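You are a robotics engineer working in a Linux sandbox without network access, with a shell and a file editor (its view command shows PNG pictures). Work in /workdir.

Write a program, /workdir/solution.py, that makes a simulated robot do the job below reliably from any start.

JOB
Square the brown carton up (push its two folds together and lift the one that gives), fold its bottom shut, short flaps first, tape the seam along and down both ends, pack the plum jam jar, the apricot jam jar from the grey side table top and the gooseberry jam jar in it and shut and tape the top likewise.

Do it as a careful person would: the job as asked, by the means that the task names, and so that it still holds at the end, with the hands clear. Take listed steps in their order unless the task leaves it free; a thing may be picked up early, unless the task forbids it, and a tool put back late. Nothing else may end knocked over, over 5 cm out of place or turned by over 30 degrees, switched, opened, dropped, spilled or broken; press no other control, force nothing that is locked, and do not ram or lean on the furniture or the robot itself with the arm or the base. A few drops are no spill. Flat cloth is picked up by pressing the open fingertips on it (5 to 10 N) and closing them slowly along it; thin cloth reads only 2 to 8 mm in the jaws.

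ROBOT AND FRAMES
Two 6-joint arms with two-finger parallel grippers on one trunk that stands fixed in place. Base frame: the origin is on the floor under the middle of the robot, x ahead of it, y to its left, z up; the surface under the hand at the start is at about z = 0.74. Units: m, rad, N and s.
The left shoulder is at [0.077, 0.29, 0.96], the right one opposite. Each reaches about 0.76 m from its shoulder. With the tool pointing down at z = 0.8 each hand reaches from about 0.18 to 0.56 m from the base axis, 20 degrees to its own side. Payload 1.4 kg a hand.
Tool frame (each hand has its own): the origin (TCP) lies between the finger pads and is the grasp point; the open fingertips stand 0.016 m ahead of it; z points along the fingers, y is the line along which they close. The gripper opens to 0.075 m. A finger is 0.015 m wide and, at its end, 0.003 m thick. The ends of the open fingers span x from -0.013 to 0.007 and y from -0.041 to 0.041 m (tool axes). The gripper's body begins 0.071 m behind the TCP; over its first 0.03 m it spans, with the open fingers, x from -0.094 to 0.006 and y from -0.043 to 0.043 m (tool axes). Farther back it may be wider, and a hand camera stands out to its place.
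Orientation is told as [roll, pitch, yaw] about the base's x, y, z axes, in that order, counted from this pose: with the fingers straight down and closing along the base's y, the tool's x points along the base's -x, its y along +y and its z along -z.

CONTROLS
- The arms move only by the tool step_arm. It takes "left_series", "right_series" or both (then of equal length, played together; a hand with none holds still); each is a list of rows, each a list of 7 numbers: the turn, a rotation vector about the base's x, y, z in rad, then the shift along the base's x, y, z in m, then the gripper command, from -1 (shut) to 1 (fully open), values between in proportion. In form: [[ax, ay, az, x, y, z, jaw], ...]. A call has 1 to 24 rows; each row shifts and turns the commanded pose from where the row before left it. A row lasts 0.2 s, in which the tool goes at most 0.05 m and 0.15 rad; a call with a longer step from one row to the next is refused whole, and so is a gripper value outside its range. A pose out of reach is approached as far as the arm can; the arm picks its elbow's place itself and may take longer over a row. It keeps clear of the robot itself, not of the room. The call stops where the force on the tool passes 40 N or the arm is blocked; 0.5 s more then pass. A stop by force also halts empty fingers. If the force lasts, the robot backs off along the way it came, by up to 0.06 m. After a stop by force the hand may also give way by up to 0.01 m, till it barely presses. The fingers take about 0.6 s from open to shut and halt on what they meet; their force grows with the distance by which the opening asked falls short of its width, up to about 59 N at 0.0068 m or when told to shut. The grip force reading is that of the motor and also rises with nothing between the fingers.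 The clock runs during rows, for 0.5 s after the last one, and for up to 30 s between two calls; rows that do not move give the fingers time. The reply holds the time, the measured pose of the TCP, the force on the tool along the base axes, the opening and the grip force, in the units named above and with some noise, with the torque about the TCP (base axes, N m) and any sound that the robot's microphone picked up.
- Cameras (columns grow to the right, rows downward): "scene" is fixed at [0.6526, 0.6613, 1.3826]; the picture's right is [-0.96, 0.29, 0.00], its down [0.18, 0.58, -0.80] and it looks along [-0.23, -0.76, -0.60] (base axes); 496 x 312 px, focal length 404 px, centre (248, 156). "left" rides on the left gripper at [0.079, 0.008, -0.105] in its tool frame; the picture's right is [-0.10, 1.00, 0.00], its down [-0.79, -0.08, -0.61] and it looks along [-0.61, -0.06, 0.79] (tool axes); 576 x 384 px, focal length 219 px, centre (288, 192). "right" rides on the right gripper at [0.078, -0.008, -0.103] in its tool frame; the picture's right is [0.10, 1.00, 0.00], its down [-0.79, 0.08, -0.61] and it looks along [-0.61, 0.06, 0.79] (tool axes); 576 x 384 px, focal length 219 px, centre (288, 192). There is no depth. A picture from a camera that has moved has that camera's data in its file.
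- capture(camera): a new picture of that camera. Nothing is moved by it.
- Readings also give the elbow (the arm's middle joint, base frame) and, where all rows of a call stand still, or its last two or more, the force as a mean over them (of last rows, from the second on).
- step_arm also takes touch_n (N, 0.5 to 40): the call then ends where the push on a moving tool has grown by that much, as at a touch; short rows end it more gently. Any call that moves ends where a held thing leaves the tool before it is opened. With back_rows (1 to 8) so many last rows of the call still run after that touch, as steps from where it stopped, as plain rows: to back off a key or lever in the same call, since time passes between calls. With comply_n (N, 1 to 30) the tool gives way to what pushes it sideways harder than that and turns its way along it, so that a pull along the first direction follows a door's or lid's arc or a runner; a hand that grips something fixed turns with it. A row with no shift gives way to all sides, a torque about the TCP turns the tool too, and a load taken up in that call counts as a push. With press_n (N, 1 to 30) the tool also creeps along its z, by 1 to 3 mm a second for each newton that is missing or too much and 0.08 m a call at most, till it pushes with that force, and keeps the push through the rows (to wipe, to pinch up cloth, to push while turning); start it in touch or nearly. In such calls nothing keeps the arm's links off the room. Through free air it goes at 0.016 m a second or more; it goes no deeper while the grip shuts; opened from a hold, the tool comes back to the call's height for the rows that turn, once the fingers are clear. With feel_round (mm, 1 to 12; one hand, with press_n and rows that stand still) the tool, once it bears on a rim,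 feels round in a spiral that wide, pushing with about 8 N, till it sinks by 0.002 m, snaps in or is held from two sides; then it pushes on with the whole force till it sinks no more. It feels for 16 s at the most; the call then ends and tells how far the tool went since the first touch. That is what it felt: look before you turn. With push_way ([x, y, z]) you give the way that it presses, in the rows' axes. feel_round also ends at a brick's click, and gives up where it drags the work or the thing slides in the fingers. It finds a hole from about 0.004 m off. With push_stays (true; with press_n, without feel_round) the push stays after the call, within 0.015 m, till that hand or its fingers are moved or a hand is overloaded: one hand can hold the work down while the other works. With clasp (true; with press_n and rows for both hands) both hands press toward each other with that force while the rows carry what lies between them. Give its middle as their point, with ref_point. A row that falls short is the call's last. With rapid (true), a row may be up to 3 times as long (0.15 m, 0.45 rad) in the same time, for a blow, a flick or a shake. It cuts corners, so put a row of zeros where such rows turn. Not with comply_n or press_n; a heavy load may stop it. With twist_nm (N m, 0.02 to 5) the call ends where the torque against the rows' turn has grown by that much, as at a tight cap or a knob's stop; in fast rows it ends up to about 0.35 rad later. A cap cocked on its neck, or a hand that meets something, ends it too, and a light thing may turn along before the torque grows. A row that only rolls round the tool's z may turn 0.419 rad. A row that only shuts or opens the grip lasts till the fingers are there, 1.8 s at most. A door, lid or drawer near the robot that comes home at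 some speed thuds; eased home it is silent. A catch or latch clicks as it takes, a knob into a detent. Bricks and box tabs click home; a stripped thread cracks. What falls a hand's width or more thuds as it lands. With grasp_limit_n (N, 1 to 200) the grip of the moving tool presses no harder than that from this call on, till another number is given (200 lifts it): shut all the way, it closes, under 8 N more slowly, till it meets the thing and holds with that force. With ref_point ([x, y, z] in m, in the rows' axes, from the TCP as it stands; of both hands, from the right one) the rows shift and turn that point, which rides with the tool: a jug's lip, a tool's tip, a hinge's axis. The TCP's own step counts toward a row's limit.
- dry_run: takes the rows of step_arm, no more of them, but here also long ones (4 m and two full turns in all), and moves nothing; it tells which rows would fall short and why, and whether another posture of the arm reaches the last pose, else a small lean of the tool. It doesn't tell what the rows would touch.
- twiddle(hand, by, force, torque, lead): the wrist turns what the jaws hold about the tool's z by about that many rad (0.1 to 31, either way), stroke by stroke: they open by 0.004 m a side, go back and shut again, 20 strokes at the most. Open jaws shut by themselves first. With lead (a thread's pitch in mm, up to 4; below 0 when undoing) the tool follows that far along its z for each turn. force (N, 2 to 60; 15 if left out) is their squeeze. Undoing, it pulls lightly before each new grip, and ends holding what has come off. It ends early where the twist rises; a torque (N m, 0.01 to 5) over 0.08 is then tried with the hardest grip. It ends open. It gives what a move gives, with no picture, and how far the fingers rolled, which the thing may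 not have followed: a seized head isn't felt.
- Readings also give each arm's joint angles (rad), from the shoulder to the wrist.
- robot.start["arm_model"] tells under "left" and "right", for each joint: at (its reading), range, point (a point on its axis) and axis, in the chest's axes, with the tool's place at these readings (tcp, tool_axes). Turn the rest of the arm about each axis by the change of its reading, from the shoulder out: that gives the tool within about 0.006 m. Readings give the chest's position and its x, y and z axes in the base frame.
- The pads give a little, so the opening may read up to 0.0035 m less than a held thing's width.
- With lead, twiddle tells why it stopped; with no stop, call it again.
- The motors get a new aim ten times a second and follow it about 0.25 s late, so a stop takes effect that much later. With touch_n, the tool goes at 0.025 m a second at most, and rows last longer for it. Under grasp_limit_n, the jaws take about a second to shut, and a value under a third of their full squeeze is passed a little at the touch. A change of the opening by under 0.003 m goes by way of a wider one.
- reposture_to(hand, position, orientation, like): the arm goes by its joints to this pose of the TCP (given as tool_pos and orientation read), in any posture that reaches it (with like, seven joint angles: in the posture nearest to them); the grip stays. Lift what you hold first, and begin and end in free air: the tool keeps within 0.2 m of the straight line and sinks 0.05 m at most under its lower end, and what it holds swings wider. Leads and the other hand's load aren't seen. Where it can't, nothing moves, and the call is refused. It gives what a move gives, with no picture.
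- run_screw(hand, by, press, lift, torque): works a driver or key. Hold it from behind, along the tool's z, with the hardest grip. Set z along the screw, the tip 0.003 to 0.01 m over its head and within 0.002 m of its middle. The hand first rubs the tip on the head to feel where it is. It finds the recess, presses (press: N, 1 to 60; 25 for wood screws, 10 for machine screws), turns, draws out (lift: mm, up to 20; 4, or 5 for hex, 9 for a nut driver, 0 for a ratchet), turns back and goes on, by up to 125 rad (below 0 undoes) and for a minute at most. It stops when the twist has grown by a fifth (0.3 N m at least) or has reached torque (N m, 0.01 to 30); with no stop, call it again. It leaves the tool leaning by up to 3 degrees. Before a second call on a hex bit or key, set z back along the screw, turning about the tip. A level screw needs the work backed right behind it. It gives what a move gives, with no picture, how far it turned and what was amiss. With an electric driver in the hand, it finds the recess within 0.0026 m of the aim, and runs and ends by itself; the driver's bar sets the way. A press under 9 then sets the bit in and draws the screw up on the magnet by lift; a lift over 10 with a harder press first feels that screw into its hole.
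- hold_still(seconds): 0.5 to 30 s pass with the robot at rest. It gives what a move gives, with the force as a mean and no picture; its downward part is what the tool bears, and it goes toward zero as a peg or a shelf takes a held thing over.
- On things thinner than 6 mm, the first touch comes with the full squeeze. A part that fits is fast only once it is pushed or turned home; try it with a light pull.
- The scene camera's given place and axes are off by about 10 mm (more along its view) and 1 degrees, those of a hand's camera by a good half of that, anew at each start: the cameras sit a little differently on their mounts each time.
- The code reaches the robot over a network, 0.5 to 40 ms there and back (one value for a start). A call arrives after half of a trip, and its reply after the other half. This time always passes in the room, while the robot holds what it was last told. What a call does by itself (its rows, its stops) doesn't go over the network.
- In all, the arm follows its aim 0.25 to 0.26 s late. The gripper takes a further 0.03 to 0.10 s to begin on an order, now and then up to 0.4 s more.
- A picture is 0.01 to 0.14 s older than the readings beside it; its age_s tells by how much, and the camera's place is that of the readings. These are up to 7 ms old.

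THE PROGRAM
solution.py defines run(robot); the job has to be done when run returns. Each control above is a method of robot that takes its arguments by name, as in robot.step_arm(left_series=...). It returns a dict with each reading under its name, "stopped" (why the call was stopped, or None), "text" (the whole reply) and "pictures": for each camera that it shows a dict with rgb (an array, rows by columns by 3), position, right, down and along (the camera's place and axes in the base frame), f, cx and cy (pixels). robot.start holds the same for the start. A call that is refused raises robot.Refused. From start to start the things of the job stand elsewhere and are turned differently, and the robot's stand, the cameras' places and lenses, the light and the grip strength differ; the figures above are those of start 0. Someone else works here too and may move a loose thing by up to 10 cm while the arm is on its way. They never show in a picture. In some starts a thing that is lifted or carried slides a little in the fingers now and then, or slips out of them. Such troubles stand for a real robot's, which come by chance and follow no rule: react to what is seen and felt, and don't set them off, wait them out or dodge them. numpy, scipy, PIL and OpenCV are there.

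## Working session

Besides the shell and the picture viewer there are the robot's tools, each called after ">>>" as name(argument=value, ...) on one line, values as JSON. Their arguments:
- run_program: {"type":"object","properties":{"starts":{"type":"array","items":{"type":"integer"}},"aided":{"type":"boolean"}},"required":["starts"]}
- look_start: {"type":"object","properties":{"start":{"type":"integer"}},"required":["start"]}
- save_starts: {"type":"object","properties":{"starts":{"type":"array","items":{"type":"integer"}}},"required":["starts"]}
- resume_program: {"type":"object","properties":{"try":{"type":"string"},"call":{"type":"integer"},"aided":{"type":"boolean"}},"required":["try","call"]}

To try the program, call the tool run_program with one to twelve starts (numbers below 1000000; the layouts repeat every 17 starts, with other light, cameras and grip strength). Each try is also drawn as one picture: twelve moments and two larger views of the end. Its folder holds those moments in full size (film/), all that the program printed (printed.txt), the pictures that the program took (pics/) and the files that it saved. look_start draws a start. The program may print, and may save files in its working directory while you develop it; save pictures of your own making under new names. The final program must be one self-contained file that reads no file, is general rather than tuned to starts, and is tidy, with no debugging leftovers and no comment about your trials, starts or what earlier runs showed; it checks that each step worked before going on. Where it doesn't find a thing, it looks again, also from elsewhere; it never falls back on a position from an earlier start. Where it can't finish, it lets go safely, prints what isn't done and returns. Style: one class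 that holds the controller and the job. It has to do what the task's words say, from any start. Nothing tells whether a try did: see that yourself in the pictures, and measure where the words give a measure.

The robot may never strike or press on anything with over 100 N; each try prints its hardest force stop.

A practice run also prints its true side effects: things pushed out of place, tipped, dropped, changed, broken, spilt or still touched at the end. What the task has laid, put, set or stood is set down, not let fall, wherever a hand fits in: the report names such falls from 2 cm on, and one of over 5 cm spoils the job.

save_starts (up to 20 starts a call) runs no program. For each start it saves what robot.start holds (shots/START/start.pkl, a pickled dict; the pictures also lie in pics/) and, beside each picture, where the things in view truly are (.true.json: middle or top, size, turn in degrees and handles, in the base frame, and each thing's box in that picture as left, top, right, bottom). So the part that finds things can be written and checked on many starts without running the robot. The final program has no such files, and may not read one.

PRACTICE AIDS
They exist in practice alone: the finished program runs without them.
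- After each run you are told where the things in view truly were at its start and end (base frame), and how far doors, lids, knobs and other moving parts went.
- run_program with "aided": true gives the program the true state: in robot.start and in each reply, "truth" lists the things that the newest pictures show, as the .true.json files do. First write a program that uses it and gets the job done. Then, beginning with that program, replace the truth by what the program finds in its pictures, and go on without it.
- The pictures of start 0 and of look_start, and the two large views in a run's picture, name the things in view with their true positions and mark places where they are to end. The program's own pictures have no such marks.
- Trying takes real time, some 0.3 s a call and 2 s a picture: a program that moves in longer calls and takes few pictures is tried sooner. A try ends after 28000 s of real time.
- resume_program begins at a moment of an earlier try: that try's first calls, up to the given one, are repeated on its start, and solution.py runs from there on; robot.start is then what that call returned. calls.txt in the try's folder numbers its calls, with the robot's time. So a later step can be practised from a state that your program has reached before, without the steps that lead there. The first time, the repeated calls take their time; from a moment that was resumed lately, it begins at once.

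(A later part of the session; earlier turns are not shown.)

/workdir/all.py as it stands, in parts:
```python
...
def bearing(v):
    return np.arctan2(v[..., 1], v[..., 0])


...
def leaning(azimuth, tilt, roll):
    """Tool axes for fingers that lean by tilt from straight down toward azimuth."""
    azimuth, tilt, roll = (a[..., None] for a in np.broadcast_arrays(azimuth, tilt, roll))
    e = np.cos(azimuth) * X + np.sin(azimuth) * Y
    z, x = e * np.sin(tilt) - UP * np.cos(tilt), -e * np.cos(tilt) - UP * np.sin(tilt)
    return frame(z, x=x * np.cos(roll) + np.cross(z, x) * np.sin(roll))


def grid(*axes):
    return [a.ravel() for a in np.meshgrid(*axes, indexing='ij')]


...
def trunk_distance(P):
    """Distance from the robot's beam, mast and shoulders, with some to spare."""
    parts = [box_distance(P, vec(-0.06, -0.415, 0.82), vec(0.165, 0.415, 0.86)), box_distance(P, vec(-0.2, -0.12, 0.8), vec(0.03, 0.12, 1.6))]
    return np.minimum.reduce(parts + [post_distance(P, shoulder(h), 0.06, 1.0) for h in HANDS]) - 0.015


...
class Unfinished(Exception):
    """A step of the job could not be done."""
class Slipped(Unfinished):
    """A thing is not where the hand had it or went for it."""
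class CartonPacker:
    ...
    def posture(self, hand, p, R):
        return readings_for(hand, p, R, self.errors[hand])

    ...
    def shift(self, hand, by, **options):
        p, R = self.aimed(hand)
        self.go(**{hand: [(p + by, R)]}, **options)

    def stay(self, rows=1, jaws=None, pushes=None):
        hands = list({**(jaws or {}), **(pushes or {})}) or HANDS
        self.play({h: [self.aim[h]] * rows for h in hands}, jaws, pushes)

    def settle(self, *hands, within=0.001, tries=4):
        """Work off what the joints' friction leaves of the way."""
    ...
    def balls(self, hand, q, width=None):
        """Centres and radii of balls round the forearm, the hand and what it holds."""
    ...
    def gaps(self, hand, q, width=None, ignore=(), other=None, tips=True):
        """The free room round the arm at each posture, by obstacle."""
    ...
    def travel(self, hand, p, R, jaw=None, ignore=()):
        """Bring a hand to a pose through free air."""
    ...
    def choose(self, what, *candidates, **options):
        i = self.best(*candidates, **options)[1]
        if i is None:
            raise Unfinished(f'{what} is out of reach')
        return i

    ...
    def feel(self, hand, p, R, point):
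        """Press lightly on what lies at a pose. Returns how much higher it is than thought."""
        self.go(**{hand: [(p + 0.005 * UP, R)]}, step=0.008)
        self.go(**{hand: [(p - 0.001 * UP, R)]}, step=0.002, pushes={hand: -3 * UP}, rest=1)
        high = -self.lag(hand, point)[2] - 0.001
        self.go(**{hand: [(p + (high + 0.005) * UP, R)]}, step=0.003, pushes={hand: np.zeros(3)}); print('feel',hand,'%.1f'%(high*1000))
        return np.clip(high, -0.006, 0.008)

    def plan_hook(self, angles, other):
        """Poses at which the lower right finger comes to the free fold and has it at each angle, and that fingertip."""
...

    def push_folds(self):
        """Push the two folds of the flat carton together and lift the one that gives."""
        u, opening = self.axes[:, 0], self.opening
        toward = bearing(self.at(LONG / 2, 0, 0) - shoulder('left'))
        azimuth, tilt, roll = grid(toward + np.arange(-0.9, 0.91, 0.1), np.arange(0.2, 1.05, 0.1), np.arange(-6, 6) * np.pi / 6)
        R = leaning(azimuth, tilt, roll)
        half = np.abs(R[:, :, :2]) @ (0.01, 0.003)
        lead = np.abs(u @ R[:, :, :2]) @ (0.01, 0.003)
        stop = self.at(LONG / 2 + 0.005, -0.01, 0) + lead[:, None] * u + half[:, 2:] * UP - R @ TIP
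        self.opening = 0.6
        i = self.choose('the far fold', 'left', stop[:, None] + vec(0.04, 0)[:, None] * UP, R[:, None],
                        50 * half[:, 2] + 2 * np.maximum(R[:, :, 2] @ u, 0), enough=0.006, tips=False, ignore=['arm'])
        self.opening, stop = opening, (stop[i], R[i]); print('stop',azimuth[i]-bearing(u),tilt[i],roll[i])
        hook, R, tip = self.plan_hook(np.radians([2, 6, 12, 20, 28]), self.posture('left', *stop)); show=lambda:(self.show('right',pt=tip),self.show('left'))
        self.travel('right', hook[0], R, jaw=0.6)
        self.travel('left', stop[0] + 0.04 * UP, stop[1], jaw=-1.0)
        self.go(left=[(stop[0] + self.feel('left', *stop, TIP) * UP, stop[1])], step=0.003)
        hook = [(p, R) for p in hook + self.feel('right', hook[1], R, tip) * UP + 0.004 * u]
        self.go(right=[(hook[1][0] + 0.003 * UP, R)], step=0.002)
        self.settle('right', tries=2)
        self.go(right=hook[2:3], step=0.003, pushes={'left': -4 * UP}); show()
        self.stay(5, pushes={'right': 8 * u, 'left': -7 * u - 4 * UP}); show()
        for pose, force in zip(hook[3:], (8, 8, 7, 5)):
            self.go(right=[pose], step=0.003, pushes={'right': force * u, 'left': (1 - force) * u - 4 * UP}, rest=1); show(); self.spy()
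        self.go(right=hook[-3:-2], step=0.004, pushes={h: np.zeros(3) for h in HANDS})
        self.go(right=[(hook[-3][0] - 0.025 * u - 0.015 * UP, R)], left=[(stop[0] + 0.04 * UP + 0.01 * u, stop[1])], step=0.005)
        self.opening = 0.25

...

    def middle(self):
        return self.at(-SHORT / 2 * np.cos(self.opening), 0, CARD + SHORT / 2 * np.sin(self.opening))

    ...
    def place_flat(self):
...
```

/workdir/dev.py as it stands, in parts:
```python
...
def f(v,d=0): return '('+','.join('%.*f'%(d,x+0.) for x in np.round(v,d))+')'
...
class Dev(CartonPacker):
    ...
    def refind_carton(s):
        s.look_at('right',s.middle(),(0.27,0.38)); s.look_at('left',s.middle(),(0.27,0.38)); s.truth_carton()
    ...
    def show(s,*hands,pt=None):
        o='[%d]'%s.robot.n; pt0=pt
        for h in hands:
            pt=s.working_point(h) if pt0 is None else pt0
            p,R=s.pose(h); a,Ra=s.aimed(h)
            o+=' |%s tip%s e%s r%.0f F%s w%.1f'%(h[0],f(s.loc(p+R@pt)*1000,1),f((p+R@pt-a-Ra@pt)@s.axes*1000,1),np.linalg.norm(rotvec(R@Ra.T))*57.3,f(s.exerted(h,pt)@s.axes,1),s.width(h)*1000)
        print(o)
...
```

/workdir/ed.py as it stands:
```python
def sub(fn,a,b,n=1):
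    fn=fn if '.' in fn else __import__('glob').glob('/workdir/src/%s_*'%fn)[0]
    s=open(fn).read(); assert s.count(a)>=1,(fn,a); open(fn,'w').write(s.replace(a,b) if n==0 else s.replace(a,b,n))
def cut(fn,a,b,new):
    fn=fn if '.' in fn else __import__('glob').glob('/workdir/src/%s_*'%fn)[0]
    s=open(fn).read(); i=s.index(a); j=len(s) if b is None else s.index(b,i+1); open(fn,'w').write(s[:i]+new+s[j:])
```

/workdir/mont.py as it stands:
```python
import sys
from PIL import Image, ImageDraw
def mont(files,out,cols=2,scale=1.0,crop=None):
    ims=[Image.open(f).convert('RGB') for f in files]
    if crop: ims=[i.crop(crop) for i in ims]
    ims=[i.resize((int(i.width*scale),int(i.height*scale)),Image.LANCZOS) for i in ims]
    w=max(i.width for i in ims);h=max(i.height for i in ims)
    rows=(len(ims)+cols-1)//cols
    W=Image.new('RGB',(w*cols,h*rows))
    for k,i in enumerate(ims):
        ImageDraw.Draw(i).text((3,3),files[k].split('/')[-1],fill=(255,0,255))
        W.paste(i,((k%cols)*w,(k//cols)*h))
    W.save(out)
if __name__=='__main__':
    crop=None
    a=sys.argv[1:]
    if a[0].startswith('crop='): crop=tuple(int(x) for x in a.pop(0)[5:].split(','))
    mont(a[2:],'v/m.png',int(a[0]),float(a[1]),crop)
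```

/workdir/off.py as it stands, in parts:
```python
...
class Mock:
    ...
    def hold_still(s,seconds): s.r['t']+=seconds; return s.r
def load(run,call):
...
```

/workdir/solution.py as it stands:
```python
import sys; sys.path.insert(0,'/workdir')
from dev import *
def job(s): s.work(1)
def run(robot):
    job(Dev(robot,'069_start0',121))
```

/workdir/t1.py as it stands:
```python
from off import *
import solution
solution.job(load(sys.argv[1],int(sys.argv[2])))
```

```bash
cd /workdir; for r in 016_start0 017_start0 018_start0 019_start0 021_start0; do echo "== $r"; cat runs/$r/solution.py | tail -n +4 | cut -c1-200 | head -16; cut -c1-130 runs/$r/printed.txt | tail -7; done
```

```text
== 016_start0
    s=Dev(robot); u,v=s.axes[:,0],s.axes[:,1]; av=np.arctan2(v[1],v[0]); h='left'
    az,ti,ro=grid(av+np.arange(-0.9,0.9,0.1),np.arange(0.8,1.5,0.05),[-1.571,1.571]); R=leaning(az,ti,ro)
    d=unit(R[:,:,2]*(1,1,0)); lead=0.01*np.abs(R[:,:,0]@v)
    E=s.at(-0.07,-0.118,0.0065)-d*(lead/(d@v))[:,None]
    P=np.stack([E-0.012*d+0.03*UP,E-0.012*d,E+0.01*d],1)-(R@TIP)[:,None]
    i=s.choose(h,P,R[:,None],np.abs(az-av)*0.5+np.abs(ti-1.15),tips=False,ignore=['carton'],enough=0.01); print(f([az[i]-av,ti[i],ro[i]],2))
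    d=d[i]; s.travel(h,P[i,0],R[i],jaw=-1); s.go(left=[(P[i,1],R[i])],step=0.008); s.settle(h,within=0.0005); s.show(h); s.look(h); s.state()
    for k in range(4):
        s.shift(h,0.005*d,step=0.002); s.settle(h,within=0.0007,tries=2); s.show(h); s.look(h); s.state()
    s.ck('in')
    y=R[i][:,1]*np.sign(R[i][2,1]); w=0
    for w2 in (0.01,0.025,0.05,0.075):
        p,Rr=s.aimed(h)
        for t in np.linspace(w,w2,4)[1:]: s.go(left=[(p+y*(t-w)/2,Rr)],jaws={h:t/0.0375-1})
        w=w2; s.show(h); s.look(h); s.look('scene'); s.state()
     bb:0 bt:0 bw:178 fb:0 ft:0 lb:0 lt:0 lw:2 rb:0 | F (-4,7,2) -135.0 0 
[92] |l tip(-70.4,-118.0,16.7) e(0.9,-0.6,-0.4) r0 F(-0.2,0.4,-0.1) w25.0
     bb:0 bt:0 bw:178 fb:0 ft:0 lb:0 lt:0 lw:2 rb:0 | F (-4,7,2) -135.0 0 
[98] |l tip(-75.7,-114.1,27.8) e(0.5,-0.5,-0.1) r0 F(-0.4,0.9,-0.4) w50.0
     bb:0 bt:0 bw:178 fb:0 ft:0 lb:0 lt:0 lw:2 rb:0 | F (-5,8,2) -135.0 0 
[104] |l tip(-80.4,-108.7,40.1) e(0.7,1.1,1.4) r0 F(-0.2,0.4,0.0) w75.0
     bb:0 bt:0 bw:178 fb:0 ft:0 lb:0 lt:0 lw:2 rb:0 | F (-4,8,2) -135.0 0 
== 017_start0
    s=Dev(robot); u,v=s.axes[:,0],s.axes[:,1]; av=np.arctan2(v[1],v[0]); h='left'
    az,ti,ro=grid(av+np.arange(-0.5,0.5,0.05),np.arange(0.5,1.2,0.05),[-1.571,1.571]); R=leaning(az,ti,ro)
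    lead=0.01*np.abs(R[:,:,0]@v)
    E=s.at(-0.02,-0.114,0.0115)-v*lead[:,None]
    P=np.stack([E-0.008*v+0.03*UP,E-0.008*v,E+0.01*v],1)-(R@TIP)[:,None]
    i=s.choose(h,P,R[:,None],np.abs(az-av)*1.0+np.abs(ti-1.1),tips=False,ignore=['carton'],enough=0.003); print(f([az[i]-av,ti[i],ro[i]],2))
    s.travel(h,P[i,0],R[i],jaw=-1); s.go(left=[(P[i,1],R[i])],step=0.008); s.settle(h,within=0.0005); s.show(h); s.look(h); s.state()
    s.shift(h,0.014*v,step=0.002); s.show(h); s.look(h); s.state()
    s.shift(h,0.012*v-0.008*UP,step=0.0015); s.show(h); s.look(h); s.state()
    s.shift(h,0.003*v-0.006*UP,step=0.0015); s.show(h); s.look(h); s.state()
    s.ck('in')
    y=R[i][:,1]*np.sign(R[i][2,1]); w=0
    for w2 in (0.01,0.025,0.05,0.075):
        for t in np.linspace(w,w2,3)[1:]: s.shift(h,y*(w2-w)/4,jaws={h:t/0.0375-1})
        w=w2; s.show(h); s.look(h); s.state()
    s.look('scene')
     bb:0 bt:0 bw:178 fb:0 ft:0 lb:0 lt:0 lw:2 rb:0 rw:2 | F (-10,46,2) -138.0 0 
[78] |l tip(-19.7,-80.0,11.2) e(0.1,3.7,6.6) r1 F(0.2,0.8,-2.1) w25.0
     bb:0 bt:0 bw:178 fb:0 ft:0 lb:0 lt:0 lw:2 rb:0 rw:2 | F (-10,46,2) -138.0 0 
[82] |l tip(-20.5,-70.1,18.4) e(-0.7,3.8,6.4) r1 F(0.2,0.9,-1.9) w50.0
     bb:0 bt:0 bw:178 fb:0 ft:0 lb:0 lt:0 lw:2 rb:0 rw:2 | F (-10,46,2) -138.0 0 
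[86] |l tip(-20.8,-61.0,26.0) e(-1.1,3.1,6.6) r1 F(0.2,1.9,-2.5) w74.9
     bb:0 bt:0 bw:178 fb:0 ft:0 lb:0 lt:0 lw:2 rb:0 rw:2 | F (-10,46,2) -138.0 0 
== 018_start0
    s=Dev(robot); s.axes=turn(UP*np.radians(-3))@s.axes; s.origin=s.origin+s.axes@vec(-0.007,0.025,0)
    u,v=s.axes[:,0],s.axes[:,1]; au=np.arctan2(u[1],u[0]); h='right'
    az,ti,ro,vv=grid(au+np.arange(-0.6,0.6,0.1),np.arange(0.3,1.0,0.05),[-1.571,1.571],np.arange(-0.1,0.1,0.02)); R=leaning(az,ti,ro)
    w=0.06; tip=TIP+np.outer(-np.sign(R[:,2,1]),Y)*(w/2+0.0015)
    lead=0.01*np.abs(R[:,:,0]@u)
    E=s.at(-0.24,0,0.0045)+vv[:,None]*v-u*lead[:,None]
    P=np.stack([E-0.008*u+0.03*UP,E-0.008*u,E+0.005*u],1)-spin(R,tip)[:,None]
    i=s.choose(h,P,R[:,None],np.abs(az-au)*0.5+2*np.abs(ti-0.9)+2*np.abs(vv+0.03),width=w,tips=False,ignore=['carton'],enough=0.005); print(f([az[i]-au,ti[i],ro[i],vv[i]],2))
    tip=tip[i]; R=R[i]
    s.travel(h,P[i,0],R,jaw=w/0.0375-1); s.go(right=[(P[i,1],R)],step=0.008); s.settle(h,within=0.0005); s.show(h,pt=tip); s.look(h); s.state()
    s.shift(h,0.012*u,step=0.002); s.show(h,pt=tip); s.look(h); s.state(); s.ck('hooked')
    p0=s.aimed(h)[0]
    for a in (6,12,20,30,45):
        an=np.radians(a); s.go(right=[(p0+0.14*((1-np.cos(an))*u+(np.sin(an)-0.035)*UP),R)],step=0.004); s.show(h,pt=tip); s.show('left'); s.look('left'); s.look('scene'); s.state()
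     bb:0 bt:0 bw:178 fb:0 ft:0 lb:0 lt:0 lw:2 rb:0 | F (-1,9,2) -138.0 0 
[93] |r tip(-222.8,18.7,73.6) e(0.6,0.7,-2.4) r1 F(-2.4,-0.6,6.0) w60.0
[93] |l tip(-18.8,-111.1,6.6) e(-1.1,6.0,9.3) r2 F(0.5,2.1,-3.9) w0.0
     bb:0 bt:0 bw:178 fb:0 ft:0 lb:0 lt:0 lw:2 rb:0 | F (-1,9,2) -138.0 0 
[97] |r tip(-200.6,19.9,102.6) e(0.6,1.8,-2.4) r1 F(-1.5,-0.5,3.2) w60.0
[97] |l tip(-18.8,-111.2,6.6) e(-1.0,6.0,9.3) r2 F(0.5,2.1,-3.9) w0.0
     bb:0 bt:0 bw:178 fb:0 ft:0 lb:0 lt:0 lw:2 rb:0 | F (-1,9,2) -138.0 0 
== 019_start0
    s=Dev(robot); u,v=s.axes[:,0],s.axes[:,1]
    s.drag_flat(0.05*u+0.04*v,0.0); o=s.origin
    print(s.refit_flat([s.look_at('right',s.at(-0.07,0,0))]),f(s.loc(o)*1000,1)); s.state(); s.truth_obstacles()
    u,v=s.axes[:,0],s.axes[:,1]; av=np.arctan2(v[1],v[0]); h='right'
    au=np.arctan2(u[1],u[0])
    az,ti,ro,vv=grid(au+np.arange(-0.6,0.6,0.1),np.arange(0.3,1.0,0.05),[-1.571,1.571],np.arange(-0.1,0.1,0.02)); R=leaning(az,ti,ro)
    w=0.06; tip=TIP+np.outer(-np.sign(R[:,2,1]),Y)*(w/2+0.0015)
    lead=0.01*np.abs(R[:,:,0]@u)
    E=s.at(-0.24,0,0.005)+vv[:,None]*v-u*lead[:,None]
    P=np.stack([E-0.008*u+0.03*UP,E-0.008*u,E+0.005*u],1)-spin(R,tip)[:,None]
    i=s.choose(h,P,R[:,None],np.abs(az-au)*0.5+2*np.abs(ti-0.9)+2*np.abs(vv+0.03),width=w,tips=False,ignore=['carton'],enough=0.015); print(f([az[i]-au,ti[i],ro[i],vv[i]],2))
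    tip=tip[i]; Rr=R[i]; Pr=P[i]
    s.travel(h,Pr[0],Rr,jaw=w/0.0375-1); h='left'
    az,ti,ro=grid(av+np.arange(-0.5,0.5,0.05),np.arange(0.5,1.2,0.05),[-1.571,1.571]); R=leaning(az,ti,ro)
    lead=0.01*np.abs(R[:,:,0]@v)
    E=s.at(-0.02,-0.114,0.0115)-v*lead[:,None]
     bb:0 bt:0 bw:174 fb:0 ft:0 lb:0 lw:5 rb:0 rt:0 rw:5 | F (-6,12,12) -136.0 5 
[89] |r tip(-238.0,38.9,41.9) e(-11.4,-1.0,-6.1) r3 F(2.5,-0.2,1.2) w60.2
     bb:0 bt:0 bw:173 fb:0 ft:0 lb:0 lw:6 rb:0 rt:0 rw:6 | F (-5,11,22) -135.0 10 
[93] |r tip(-230.7,39.9,62.4) e(-14.4,0.0,-7.7) r4 F(2.8,-0.6,1.9) w60.2
     bb:0 bt:0 bw:173 fb:0 ft:0 lb:0 lw:6 rb:0 rt:0 rw:6 | F (2,7,39) -133.0 18 
[97] |r tip(-211.1,46.1,92.3) e(-17.0,6.2,-6.8) r4 F(4.5,-1.5,-0.9) w60.2
     bb:0 bt:0 bw:173 fb:0 ft:0 lb:0 lw:6 rb:0 rt:0 rw:6 | F (18,-5,64) -127.0 32 
== 021_start0
    s=Dev(robot); u,v=s.axes[:,0],s.axes[:,1]; h='right'; s.robot.n-=1
    p,R=s.aimed(h); w=0.06; tip=TIP-np.sign(R[2,1])*Y*(w/2+0.0015)
    s.shift(h,-0.02*u+0.004*UP,step=0.005); s.shift(h,-0.125*v,step=0.015); s.shift(h,-0.0045*UP); s.settle(h,within=0.0007); s.show(h,pt=tip)
    s.shift(h,0.022*u,step=0.002); s.show(h,pt=tip)
    p0=s.aimed(h)[0]
    def arc(a): an=np.radians(a); return (p0+0.14*((1-np.cos(an))*u+(np.sin(an)-0.035)*UP),R)
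    def rep(): s.show(h,pt=tip); s.look('scene'); s.state()
    for a in (6,12,20,30,45):
        s.go(right=[arc(a)],step=0.004); rep()
    s.ck('45')
    for a in (30,20,10):
        s.go(right=[arc(a)],step=0.008); rep()
CK 45 call 94
[95] |r tip(-220.9,-38.1,69.7) e(-6.3,-1.1,-4.7) r2 F(0.1,-0.2,4.0) w60.2
     bb:0 bt:0 bw:149 fb:0 ft:0 lb:0 lw:30 rb:0 rt:0 rw:30 | F (-4,12,2) -135.0 0 
[97] |r tip(-230.6,-38.0,50.2) e(-5.6,-0.9,-2.1) r2 F(0.4,-0.2,2.8) w60.2
     bb:0 bt:0 bw:158 fb:0 ft:0 lb:0 lw:21 rb:0 rt:0 rw:21 | F (-4,12,2) -135.0 0 
[99] |r tip(-237.5,-37.5,24.8) e(-6.2,-0.5,-3.8) r2 F(0.0,-0.2,3.5) w60.1
     bb:0 bt:0 bw:168 fb:0 ft:0 lb:0 lw:11 rb:0 rt:0 rw:11 | F (-4,12,2) -135.0 0 
```

```bash
cd /workdir; cat > e1.py <<'EOF'
from ed import *
cut('d','    def push_folds','    def middle','''    def plan_pin(self):
        """The pose at which the shut left fingertips touch the edge of the upper short flap."""
        v = self.axes[:, 1]
        azimuth, tilt, roll = grid(bearing(v) + np.arange(-0.3, 0.31, 0.05), np.arange(0.55, 1.0, 0.05), (-np.pi / 2, np.pi / 2))
        R = leaning(azimuth, tilt, roll)
        edge = self.at(-0.02, -0.114, 0.008) - (np.abs(v @ R[:, :, :2]) @ (0.01, 0.003))[:, None] * v - R @ TIP
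        i = self.choose('the lower flap', 'left', edge[:, None] + np.array([0.03 * UP + 0.012 * v, -0.009 * v, 0.012 * v]), R[:, None],
                        2 * np.abs(azimuth - bearing(v)) + 2 * tilt, tips=False, ignore=['carton', 'arm'], enough=0.003)
        print('pin',azimuth[i]-bearing(v),tilt[i])
        return edge[i], R[i]

    def pin_lower_layer(self, edge, R):
        """Set the left fingertips on the narrow strip of the lower flap that the upper one leaves bare.
        Returns how far the carton was pushed along."""
        v = self.axes[:, 1]
        if self.opening > 0.12:
            self.travel('left', edge - 0.015 * v + 0.02 * UP, R, jaw=-1.0)
            self.go(left=[(edge - 0.008 * v + 0.002 * UP, R), (edge + 0.004 * v + 0.002 * UP, R), (edge + 0.004 * v - 0.004 * UP, R)], step=0.004)
            self.stay(3, pushes={'left': -7 * UP})
            return 0 * v
        self.travel('left', edge + 0.014 * v + 0.03 * UP, R, jaw=-1.0)
        edge = edge + self.feel('left', edge + 0.014 * v + 0.0052 * UP, R, TIP) * UP
        for attempt in range(3):
            self.go(left=[(edge - 0.009 * v + 0.011 * UP, R), (edge - 0.009 * v, R)], step=0.005)
            self.settle('left', within=0.0007, tries=3); self.show('left')
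            self.go(left=[(edge + 0.003 * v, R)], step=0.002)
            self.settle('left', tries=2); self.show('left'); self.spy('left')
            self.go(left=[(edge + 0.0045 * v - 0.004 * UP, R)], step=0.0015); self.show('left')
            self.stay(4, pushes={'left': -7 * UP + 0.7 * v}); self.show('left'); self.spy('left')
            sunk = 0.004 + self.lag('left')[2]; print('sunk',sunk)
            if 0 < sunk < 0.0048:
                return 0.004 * (attempt + 1) * v
            self.stay(2, pushes={'left': np.zeros(3)})
            self.shift('left', 0.012 * UP - 0.003 * v, step=0.004)
            edge = edge + 0.004 * v
        raise Slipped('the lower flap could not be held')

    def push_fold(self):
        """Hold the lower layer, lift the free fold and push it toward the other one, so far that it springs back to square."""
        u, v, pin = self.axes[:, 0], self.axes[:, 1], self.plan_pin()
        angles = self.opening + (np.radians(135) - self.opening) * vec(0, 0.03, 0.08, 0.14, 0.22, 0.33, 0.44, 0.55, 0.66, 0.78, 0.89, 1)
        hook, R, tip = self.plan_hook(angles, self.posture('left', *pin)); show=lambda:(self.show('right',pt=tip),self.show('left'))
        self.travel('right', hook[0], R, jaw=0.6)
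        if self.opening < 0.12:
            hook = hook + self.feel('right', hook[1], R, tip) * UP
        hook = [(p, R) for p in hook]
        self.go(right=[(hook[1][0] + 0.003 * UP, R)], step=0.005)
        self.settle('right', tries=2)
        self.pin_lower_layer(*pin)
        self.go(right=hook[2:3], step=0.003)
        self.stay(3, pushes={'right': 3 * u}); show()
        self.go(right=hook[3:6], step=0.004); show(); self.spy('left')
        self.go(right=hook[6:9], step=0.006, pushes={'right': 1.5 * u}); show(); self.spy('left')
        self.go(right=hook[9:], step=0.01, pushes={'right': 1.5 * (u - UP)}); show()
        self.robot.hold_still(seconds=20)
        self.go(right=hook[-2:1 + np.searchsorted(angles, 1.4):-1], step=0.015, pushes={'right': np.zeros(3)})
        self.shift('right', -0.04 * u + 0.02 * UP)
        self.stay(2, pushes={'left': np.zeros(3)})
        self.shift('left', -0.03 * v + 0.02 * UP, step=0.008)
        self.opening = np.pi / 2

    def square_up(self):
        for _ in range(2):
            if self.opening < 0.12:
                self.place_flat()
            self.push_fold()
            self.refind_carton(); self.ck('opened')
            if self.opening > np.radians(82):
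                return
        raise Unfinished('the carton could not be squared up')

''')
EOF
python3 e1.py; timeout 300 python3 t1.py 069_start0 121 2>&1 | cut -c1-200 | head -8
```

```text
pin -1.1102230246251565e-16 0.55
hook -0.20000000000000007 0.3 0.01
feel right -1.0
feel left -1.0
sunk 0.004000000000000215
carry left 0.87 back (0.150,1.538,0.400,0.450,0.015)
stroke right ('right', 'bottom') (0.0,-0.3,1.0)
stroke left ('left', 'bottom') (0.6,0.3,-1.0)
```

>>> resume_program(try="069_start0", call=121, aided=true)

```text
start 0: the program crashed; ended at 777 s after 310 calls; force stops 0; side effects: none; picture: runs/071_start0/film.png
truly, at the start (base frame, m): brown carton middle [0.425, -0.12, 0.742], turned -135.0 degrees; plum jam jar middle [0.693, 0.174, 0.771], turned -81.0 degrees; brown carton inside top [0.395, -0.09, 0.813], turned -135.0 degrees; apricot jam jar middle [0.568, 0.063, 0.771], turned 64.0 degrees; gooseberry jam jar middle [0.657, -0.061, 0.771], turned 150.0 degrees; brown carton back bottom flap middle [0.267, -0.159, 0.751], turned to 0.0 degrees (shut 90.0, open 0.0); brown carton back wall middle [0.326, -0.218, 0.751], turned to 178.0 degrees (shut 90.0, open 0.0); brown carton front bottom flap middle [0.366, -0.06, 0.742], turned to 0.0 degrees (shut 90.0, open 0.0); brown carton left bottom flap middle [0.39, -0.042, 0.748], turned to 0.0 degrees (shut 90.0, open 0.0); brown carton left wall middle [0.446, -0.099, 0.748], turned to 2.0 degrees (shut 90.0, open 0.0); brown carton back top flap middle [0.385, -0.278, 0.751], turned to 0.0 degrees (shut 90.0, open 0.0); brown carton front top flap middle [0.484, -0.179, 0.742], turned to 0.0 degrees (shut 90.0, open 0.0); brown carton left top flap middle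 [0.503, -0.155, 0.748], turned to 0.0 degrees (shut 90.0, open 0.0); red tape gun middle [0.247, -0.416, 0.769], turned -40.0 degrees; carton leaflet middle [0.632, -0.392, 0.873], turned -135.0 degrees
truly, at the end (base frame, m): brown carton middle [0.375, -0.153, 0.79], turned 131.0 degrees; plum jam jar middle [0.395, -0.042, 0.778], turned -159.0 degrees; brown carton inside top [0.43, -0.106, 0.748], turned 131.0 degrees; apricot jam jar middle [0.579, 0.091, 0.771], turned 68.0 degrees; gooseberry jam jar middle [0.669, -0.001, 0.771], turned 154.0 degrees; brown carton right top flap middle [0.362, -0.027, 0.87], turned to 1.1 degrees (shut 90.0, open 0.0); brown carton back top flap middle [0.48, -0.054, 0.874], turned to 0.0 degrees (shut 90.0, open 0.0); brown carton front top flap middle [0.376, -0.152, 0.874], turned to 1.4 degrees (shut 90.0, open 0.0); brown carton right wall middle [0.361, -0.026, 0.79], turned to 87.3 degrees (shut 90.0, open 0.0); brown carton back wall middle [0.48, -0.054, 0.79], turned to 92.7 degrees (shut 90.0, open 0.0); brown carton left top flap middle [0.494, -0.18, 0.87], turned to 0.0 degrees (shut 90.0, open 0.0); brown carton right bottom flap middle [0.386, -0.052, 0.746], turned to 89.8 degrees (shut 90.0, open 0.0); brown carton back bottom flap middle [0.453, -0.077, 0.742], turned to 89.9 degrees (shut 90.0, open 0.0); brown carton front bottom flap middle [0.402, -0.129, 0.742], turned to 90.2 degrees (shut 90.0, open 0.0); brown carton left wall middle [0.494, -0.18, 0.79], turned to 87.3 degrees (shut 90.0, open 0.0); brown carton left bottom flap middle [0.47, -0.154, 0.746], turned to 89.9 degrees (shut 90.0, open 0.0)
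truly, parts that move: brown carton back bottom flap turns from 90 (shut) to 0 (open) degrees: 0 at the start, -4.6 to 90.1 on the way, 89.9 at the end; brown carton back wall turns from 90 (shut) to 0 (open) degrees: 178 at the start, 45 to 178 on the way, 92.7 at the end; brown carton front bottom flap turns from 90 (shut) to 0 (open) degrees: 0 at the start, -1.8 to 90.4 on the way, 90.2 at the end; brown carton left bottom flap turns from 90 (shut) to 0 (open) degrees: 0 at the start, 0 to 152.6 on the way, 89.9 at the end; brown carton left wall turns from 90 (shut) to 0 (open) degrees: 2 at the start, 2 to 135 on the way, 87.3 at the end; brown carton back top flap turns from 90 (shut) to 0 (open) degrees: 0 at the start, -2.9 to 4.6 on the way, 0 at the end; brown carton front top flap turns from 90 (shut) to 0 (open) degrees: 0 at the start, -1.1 to 5.5 on the way, 1.4 at the end; brown carton left top flap turns from 90 (shut) to 0 (open) degrees: 0 at the start, 0 to 0 on the way, 0 at the end
moved (-3,0,0) (0.0,-0.1,-0.1) open 87.3 bb:89 rb:89 lb:89 fb:90
CK flipped call 399
pack plum 0.056
move plum left 0.9 (0.687,0.186,0.740) (0.349,-0.274,0.740) 3.56
     jar plum (0,0,0) 0 True
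[406] |l tip(-22.7,-18.0,468.0) e(-1.3,0.3,0.8) r0 F(-0.1,0.1,-0.3) w50.0
[407] |l tip(-38.9,-3.6,457.5) e(-6.0,-7.9,-1.1) r1 F(0.1,0.9,-0.2) w50.0
[410] |l tip(91.1,-10.5,-108.2) e(0.6,7.4,-2.8) r1 F(0.3,-0.9,0.0) w50.0
     jar plum (-4,-1,0) 0 True
[422] |r tip(78.3,-10.2,-103.8) e(0.8,0.1,0.4) r0 F(0.1,1.4,-0.1) w49.8
[423] |r tip(72.8,2.6,-106.1) e(-1.8,-2.1,-0.9) r0 F(0.4,4.3,-0.1) w49.8
[427] |r tip(-71.5,1.6,87.9) e(-0.2,-1.0,0.1) r0 F(-0.1,1.2,0.0) w49.8
[429] |r tip(-68.7,-3.0,87.9) e(-0.4,-0.7,0.4) r0 F(-0.2,0.8,0.1) w49.8
  no choice right feasible per column [27 27 27 27 27] all 27 of 27
   best room {'carton': '(66,26,18,4,0)'}
Traceback (most recent call last):
  File "solution.py", line 5, in run
    job(Dev(robot,'069_start0',121))
    ~~~^^^^^^^^^^^^^^^^^^^^^^^^^^^^^
  File "solution.py", line 3, in job
    def job(s): s.work(1)
                ~~~~~~^^^
  File "/workdir/all.py", line 1574, in work
    if not any(self.attempt(lambda: self.pack_jar(name, slot), name) for _ in range(5)):
           ~~~^^^^^^^^^^^^^^^^^^^^^^^^^^^^^^^^^^^^^^^^^^^^^^^^^^^^^^^^^^^^^^^^^^^^^^^^^
  File "/workdir/all.py", line 1574, in <genexpr>
    if not any(self.attempt(lambda: self.pack_jar(name, slot), name) for _ in range(5)):
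               ~~~~~~~~~~~~^^^^^^^^^^^^^^^^^^^^^^^^^^^^^^^^^^^^^^^^^
  File "/workdir/all.py", line 1520, in attempt
    step()
    ~~~~^^
  File "/workdir/all.py", line 1574, in <lambda>
    if not any(self.attempt(lambda: self.pack_jar(name, slot), name) for _ in range(5)):
                                    ~~~~~~~~~~~~~^^^^^^^^^^^^
  File "/workdir/all.py", line 1410, in pack_jar
    height, path, foot = self.plan_packing(slot); print('pack',name,height)
                         ~~~~~~~~~~~~~~~~~^^^^^^
  File "/workdir/all.py", line 1406, in plan_packing
    i = self.choose('the inside of the carton', 'right', p, R, 30 * height + ease + np.abs(askew), 0.06, 0.008, ignore=['arm'])
  File "/workdir/dev.py", line 44, in choose
    raise Unfinished(what+' is out of reach')
dev.Unfinished: the inside of the carton is out of reach
```

```bash
cd /workdir; cut -c1-175 runs/071_start0/printed.txt | head -120
```

```text
pin -1.1102230246251565e-16 0.55
hook -0.20000000000000007 0.3 0.01
feel right 0.8
feel left -2.0
[136] |l tip(-20.0,-126.9,5.7) e(0.0,-1.3,-0.3) r0 F(0.3,-0.2,0.3) w0.0
[138] |l tip(-20.0,-114.3,5.7) e(0.0,-0.8,-0.3) r1 F(0.2,0.1,0.6) w0.0
     truth 10 res 1.0 moved (1,-2,0) (-0.1,0.0,0.0) open 2.0 
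        middle (399,-163,746) y (0.70,-0.71,0.00)
[141] |l tip(-20.6,-109.0,5.0) e(-0.6,3.1,2.9) r0 F(0.3,-0.3,0.4) w0.0
[142] |l tip(-20.9,-110.2,2.9) e(-0.9,1.9,0.9) r0 F(0.4,-0.1,-5.5) w0.0
     truth 10 res 1.1 moved (4,-7,0) (-0.1,0.0,-0.7) open 2.0 
        middle (401,-167,746) y (0.69,-0.72,0.00)
sunk 0.0032275593264140343
[146] |r tip(-242.1,12.6,3.4) e(-5.0,2.7,-2.1) r2 F(4.1,-0.7,0.1) w60.2
[146] |l tip(-19.3,-110.0,2.8) e(0.7,2.0,0.8) r0 F(0.2,0.2,-6.1) w0.0
[147] |r tip(-234.6,12.7,45.6) e(-5.0,2.7,-2.9) r2 F(3.9,-0.9,1.8) w60.2
[147] |l tip(-19.0,-110.0,2.9) e(1.0,2.1,0.9) r0 F(0.2,0.3,-6.2) w0.0
     truth 10 res 0.8 moved (6,-4,10) (-3.7,-3.6,0.5) open 15.6 
        middle (405,-162,773) y (0.71,-0.70,0.09)
[150] |r tip(-176.0,14.7,109.1) e(-10.5,4.8,0.1) r3 F(4.3,-1.3,-2.8) w60.2
[150] |l tip(-17.9,-109.6,2.8) e(2.1,2.5,0.8) r0 F(0.0,0.1,-6.0) w0.0
     truth 12 res 1.2 moved (9,-1,0) (0.1,-0.1,1.4) open 55.9 
        middle (429,-142,802) y (0.72,-0.69,0.00)
[153] |r tip(-15.0,9.7,92.6) e(3.6,-0.2,-1.3) r1 F(0.1,0.0,0.4) w60.0
[153] |l tip(-17.9,-109.6,2.8) e(2.1,2.5,0.8) r0 F(0.0,0.1,-6.0) w0.0
     truth 12 res 1.0 moved (9,-1,0) (0.0,0.0,1.6) open 91.8 
CK opened call 165
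CK squared call 166
     truth 12 res 1.0 moved (0,0,0) (0.0,0.0,0.0) open 91.8 
carry left 0.87 back (0.150,1.510,0.400,0.450,0.015)
     truth 12 res 1.1 moved (-9,12,1) (0.0,0.0,-0.2) open 85.6 
CK standing call 189
stroke right ('right', 'bottom') (0.0,-0.3,1.0)
stroke left ('left', 'bottom') (0.6,0.3,-1.0)
     lb:5 lw:85 rb:4 | F (1,0,1) -48.0 90 
     lb:30 lw:86 rb:30 | F (-3,0,0) -48.0 90 
     fb:-1 lb:81 lw:87 rb:78 | F (-3,0,1) -48.0 90 
     truth 12 res 1.2 moved (3,-3,0) (0.0,0.1,0.5) open 87.2 rb:51 lb:58
CK short call 224
pinch -0.09999999999999998 1 0.2
     truth 11 res 1.1 moved (1,-1,0) (0.0,-0.1,2.2) open 87.2 rb:101 lb:58
pinch 5.551115123125783e-17 -1 0.2
   [257] STOP stopped in row 3 (right hand): the held thing left the tool; the commanded pose is now the measured one
     truth 12 res 1.2 moved (-3,3,0) (0.0,0.0,-2.1) open 87.2 rb:92 lb:93
     gun (244,-476,769) 11.0 0 [[0.156, -0.511, 0.769]] 
CK overfolded call 271
stroke left ('back', 'bottom') (0.0,0.8,-1.0)
stroke right ('front', 'bottom') (0.5,0.2,1.0)
     bb:4 fb:5 lb:93 lw:87 rb:92 | F (0,0,1) -46.0 90 
     bb:24 fb:28 lb:93 lw:87 rb:92 | F (-2,0,4) -45.0 90 
     bb:53 fb:59 lb:93 lw:87 rb:92 | F (-6,0,12) -38.0 90 
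     bb:70 bt:-2 fb:90 ft:4 lb:92 lw:87 | F (-6,0,8) -38.0 90 
[304] |l tip(65.0,-53.2,80.6) e(6.8,2.5,4.8) r2 F(-2.6,12.7,-0.8) w25.7 |r tip(37.8,-50.1,59.4) e(0.8,2.6,3.4) r1 F(-1.2,5.0,-1.5) w0.0
     bb:89 bt:-2 fb:90 ft:4 lb:92 lw:87 | F (-6,0,8) -38.0 90 
steep 0.45004894432032466
[308] |l tip(64.1,-50.1,80.3) e(5.9,5.6,4.5) r2 F(0.1,11.9,-0.7) w25.6
     bb:90 bt:-2 fb:90 ft:4 lb:92 lw:87 | F (-6,0,8) -38.0 90 
CK long call 311
steady (0.400,1.100,-1.571,0.075,0.081)
[321] -122 -50 roller (-120.0,-0.3,-51.1) a 97 F (-0.2,0.1,-0.3) left (68,-8,0) (-0.1,0.7,-12.2)
[323] -116 -50 roller (-106.2,-0.5,-48.7) a 98 F (5.0,1.5,0.3) left (68,-8,-1) (-1.8,0.7,-18.1)
[324] -116 -3 roller (-105.9,-2.3,-0.5) a 98 F (4.8,1.9,1.8) left (68,-8,-1) (-1.9,0.7,-18.1)
[325] -103 20 roller (-87.4,0.0,18.2) a 99 F (-0.7,2.6,1.2) left (68,-8,-1) (-1.8,0.7,-18.0)
[326] -91 20 roller (-87.9,0.2,19.5) a 98 F (-0.2,0.8,0.5) left (67,-8,1) (-0.2,1.0,-11.5)
[327] -89 12 roller (-85.8,-1.9,14.9) a 98 F (-0.3,1.2,-5.7) left (67,-8,1) (-0.2,1.0,-11.4)
   [328] heard: rip
[328] -30 12 roller (-31.8,-2.1,14.8) a 89 F (0.4,1.2,-5.4) left (67,-8,1) (-0.3,1.0,-11.7)
CK half call 329
   [334] heard: rip, rip, rip
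   [335] heard: rip, rip, rip, rip
[335] 82 14 roller (82.6,0.0,14.1) a 54 F (-0.4,-1.5,-7.6) left (84,-68,-39) (-0.9,0.2,-10.7)
[336] 93 14 roller (92.9,-0.2,14.0) a 50 F (0.1,-0.6,-6.7) left (84,-68,-39) (-0.9,0.2,-10.7)
CK edge call 337
[338] 92 14 roller (92.4,-1.5,15.7) a 49 F (0.1,0.0,-1.0) left (84,-68,-39) (-0.9,0.2,-10.8)
[339] 120 14 roller (122.8,0.8,11.5) a 48 F (-0.6,-0.6,-0.2) left (84,-68,-39) (-0.9,0.2,-10.8)
[340] 120 -12 roller (122.8,-0.1,-14.7) a 47 F (-0.4,-0.3,0.4) left (84,-68,-39) (-0.9,0.2,-10.8)
   [342] heard: rip
[342] 113 -14 roller (116.2,-2.7,-15.6) a 47 F (-6.2,0.6,-0.4) left (85,-67,-39) (2.5,-0.1,-10.7)
   [343] heard: snap
[343] 113 -55 roller (116.8,-15.4,-27.8) a 47 F (-7.9,-2.4,-6.6) left (85,-67,-39) (2.5,-0.1,-10.7)
CK down call 344
[345] 116 -55 roller (119.7,-18.0,-24.8) a 58 F (-6.8,-3.1,-7.6) left (85,-68,-39) (2.8,0.1,-10.7)
[346] 122 -55 roller (127.0,-21.3,-24.8) a 59 F (-0.3,-1.0,-5.4) left (85,-68,-39) (-0.2,0.2,-10.8)
[347] 156 -30 roller (157.9,-2.2,-28.0) a 59 F (0.0,0.3,-0.5) left (85,-68,-39) (-0.3,0.2,-10.8)
     truth 11 res 1.1 moved (12,4,0) (0.1,0.0,9.3) open 87.2 bb:90 rb:92 lb:92 fb:90
CK taped call 364
tip left 0.0 (-0.49,-0.74,-0.45) (-0.20,0.60,-0.77)
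tip right 0.0 (0.23,0.75,-0.62) (0.18,0.60,0.78)
[368] |l tip(38.4,72.2,146.5) e(1.8,-0.6,-3.7) r1 F(0.3,0.0,-3.2) w0.0 |r tip(37.2,72.0,0.6) e(0.6,-0.8,3.1) r1 F(-0.6,-1.9,0.1) w0.0
[370] |l tip(66.1,-81.3,146.6) e(4.5,1.9,-3.7) r2 F(-1.4,-0.3,-3.6) w0.0 |r tip(61.9,-85.0,-0.3) e(0.3,-1.8,2.1) r1 F(-0.6,-2.3,0.3) w0.0
     truth 12 res 1.1 moved (-35,23,2) (77.9,122.7,-2.0) open 87.3 bb:90 bt:3 rb:90 lb:90 fb:90 ft:3
        middle (375,-45,853) y (-0.47,0.33,0.82)
[374] |l tip(-44.9,-10.7,143.6) e(3.5,-7.6,-6.7) r1 F(-0.9,0.1,-3.2) w0.0 |r tip(-48.8,-9.0,1.4) e(-0.4,-5.8,3.8) r2 F(0.1,-0.8,1.5) w0.0
     truth 12 res 1.2 moved (12,-17,-69) (97.1,151.6,0.2) open 87.3 bb:90 bt:4 rb:89 lb:90 fb:90 ft:5
        middle (420,-83,790) y (0.00,0.00,1.00)
     truth 12 res 0.9 moved (6,-11,0) (0.0,0.0,9.3) open 87.3 bb:90 rb:89 lb:89 fb:90
carry right 1.98 front (0.000,-0.331,0.000,0.000,0.015)
     truth 12 res 1.2 moved (-3,0,0) (0.0,-0.1,-0.1) open 87.3 bb:89 rb:89 lb:89 fb:90
CK flipped call 399
pack plum 0.056
move plum left 0.9 (0.687,0.186,0.740) (0.349,-0.274,0.740) 3.56
     jar plum (0,0,0) 0 True
[406] |l tip(-22.7,-18.0,468.0) e(-1.3,0.3,0.8) r0 F(-0.1,0.1,-0.3) w50.0
[407] |l tip(-38.9,-3.6,457.5) e(-6.0,-7.9,-1.1) r1 F(0.1,0.9,-0.2) w50.0
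[410] |l tip(91.1,-10.5,-108.2) e(0.6,7.4,-2.8) r1 F(0.3,-0.9,0.0) w50.0
     jar plum (-4,-1,0) 0 True
[422] |r tip(78.3,-10.2,-103.8) e(0.8,0.1,0.4) r0 F(0.1,1.4,-0.1) w49.8
[423] |r tip(72.8,2.6,-106.1) e(-1.8,-2.1,-0.9) r0 F(0.4,4.3,-0.1) w49.8
[427] |r tip(-71.5,1.6,87.9) e(-0.2,-1.0,0.1) r0 F(-0.1,1.2,0.0) w49.8
[429] |r tip(-68.7,-3.0,87.9) e(-0.4,-0.7,0.4) r0 F(-0.2,0.8,0.1) w49.8
  no choice right feasible per column [27 27 27 27 27] all 27 of 27
   best room {'carton': '(66,26,18,4,0)'}
Traceback (most recent call last):
  File "solution.py", line 5, in run
    job(Dev(robot,'069_start0',121))
    ~~~^^^^^^^^^^^^^^^^^^^^^^^^^^^^^
```

View /workdir/runs/071_start0/film.png

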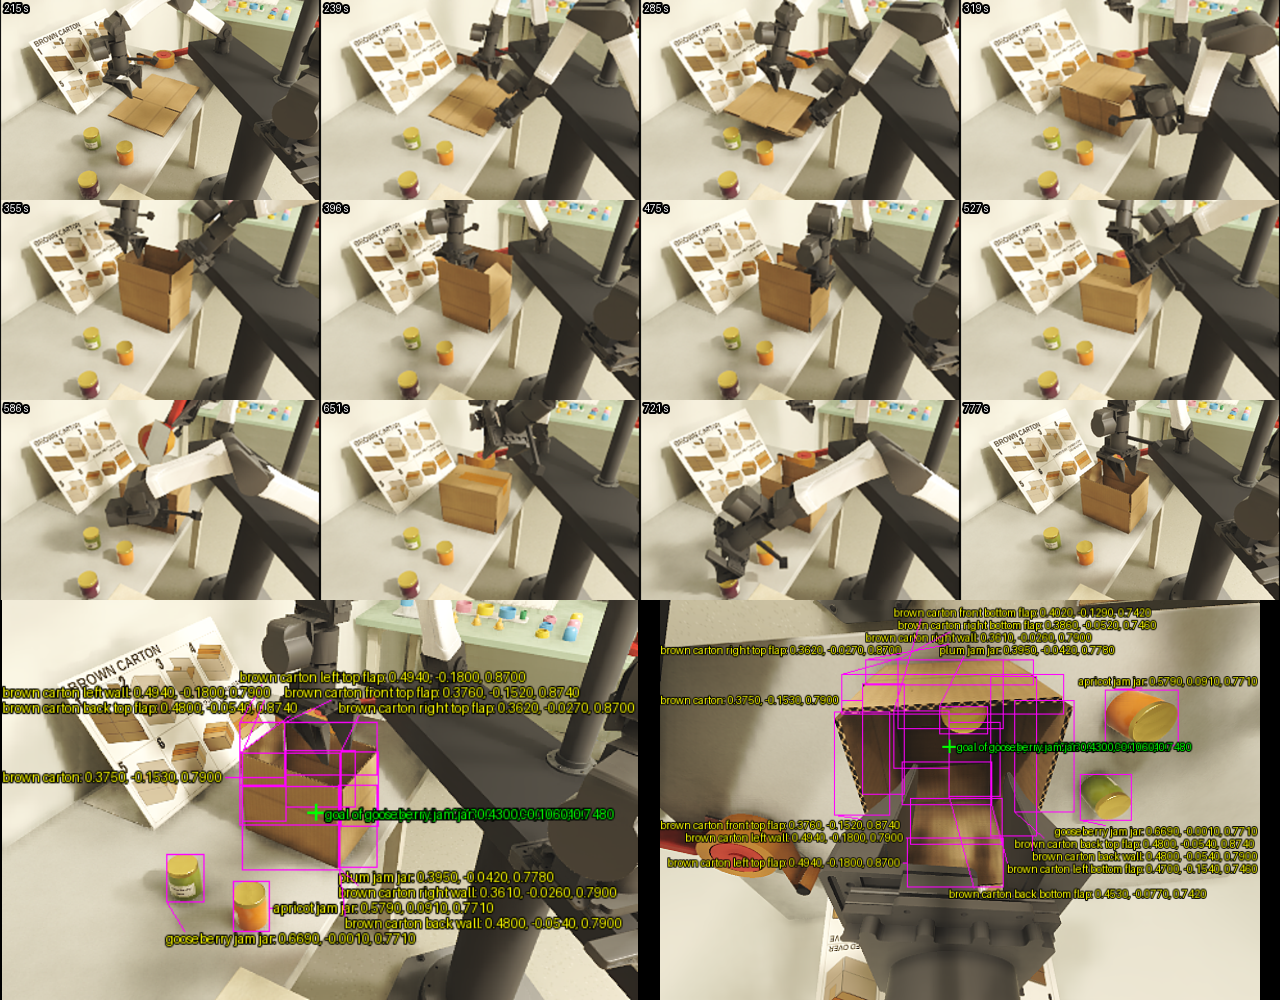

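```bash
cd /workdir; ls runs/071_start0/film runs/071_start0/*.pkl | tr '\n' ' ' | sed 's#runs/071_start0/##g'; cat > vw.py <<'EOF'
import sys,pickle,glob,cv2,numpy as np
run=glob.glob('/workdir/runs/%s*'%sys.argv[1])[0]; out=[]
for c in sys.argv[2:]:
    d=pickle.load(open('%s/view_%04d.pkl'%(run,int(c)),'rb')); fn='/tmp/%s_%s.png'%(c,d['view']['name']); cv2.imwrite(fn,d['view']['rgb'][...,::-1]); out.append(fn)
print(' '.join(out))
EOF
python3 mont.py 2 1.1 runs/071_start0/film/*08* $(python3 vw.py 071 359 363 373)
```

```text
ck_165_298.3.pkl ck_166_299.0.pkl ck_189_343.8.pkl ck_224_381.3.pkl ck_271_490.3.pkl ck_311_531.0.pkl ck_329_570.9.pkl ck_337_593.1.pkl ck_344_606.1.pkl ck_364_652.1.pkl ck_399_712.8.pkl view_0140.pkl view_0144.pkl view_0149.pkl view_0152.pkl view_0161.pkl view_0164.pkl view_0169.pkl view_0172.pkl view_0185.pkl view_0188.pkl view_0201.pkl view_0208.pkl view_0214.pkl view_0220.pkl view_0223.pkl view_0242.pkl view_0245.pkl view_0264.pkl view_0267.pkl view_0270.pkl view_0280.pkl view_0288.pkl view_0294.pkl view_0301.pkl view_0306.pkl view_0310.pkl view_0360.pkl view_0363.pkl view_0372.pkl view_0376.pkl view_0381.pkl view_0384.pkl view_0395.pkl view_0398.pkl view_0403.pkl view_0417.pkl  film: 00_215s.png 01_239s.png 02_285s.png 03_319s.png 04_355s.png 05_396s.png 06_475s.png 07_527s.png 08_586s.png 09_651s.png 10_721s.png 11_777s.png Traceback (most recent call last):
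  File "/workdir/vw.py", line 4, in <module>
    d=pickle.load(open('%s/view_%04d.pkl'%(run,int(c)),'rb')); fn='/tmp/%s_%s.png'%(c,d['view']['name']); cv2.imwrite(fn,d['view']['rgb'][...,::-1]); out.append(fn)
                  ~~~~^^^^^^^^^^^^^^^^^^^^^^^^^^^^^^^^^^^^^^
FileNotFoundError: [Errno 2] No such file or directory: '/workdir/runs/071_start0/view_0359.pkl'
```

```bash
cd /workdir; python3 mont.py 3 0.8 runs/071_start0/film/08* runs/071_start0/film/09* $(python3 vw.py 071 310 360 363 372); cat > t9.py <<'EOF'
from off import *
s=load('071',344)
for h in HANDS:
    q=s.aim[h]; print(h,f(q,2),{n:int(g*1000) for n,g in s.gaps(h,q).items() if g<0.06})
P,r=s.balls('right',s.aim['right']); d=trunk_distance(P)-r; print(np.argsort(d)[:4],d[np.argsort(d)[:4]],P[np.argsort(d)[:4]],len(r))
EOF
python3 t9.py
```

```text
left (0.35,1.05,0.98,1.24,0.51,-0.13) {'carton': -3, 'arm': 33}
right (1.29,0.10,2.50,-1.02,2.16,-0.74) {'trunk': 24, 'carton': -5, 'arm': 33}
[46 47 48 45] [0.0247 0.0247 0.0341 0.0387] [[ 0.1001 -0.1578  1.1138]
 [ 0.1096 -0.1242  1.0774]
 [ 0.1191 -0.0906  1.041 ]
 [ 0.0906 -0.1915  1.1502]] 50
```

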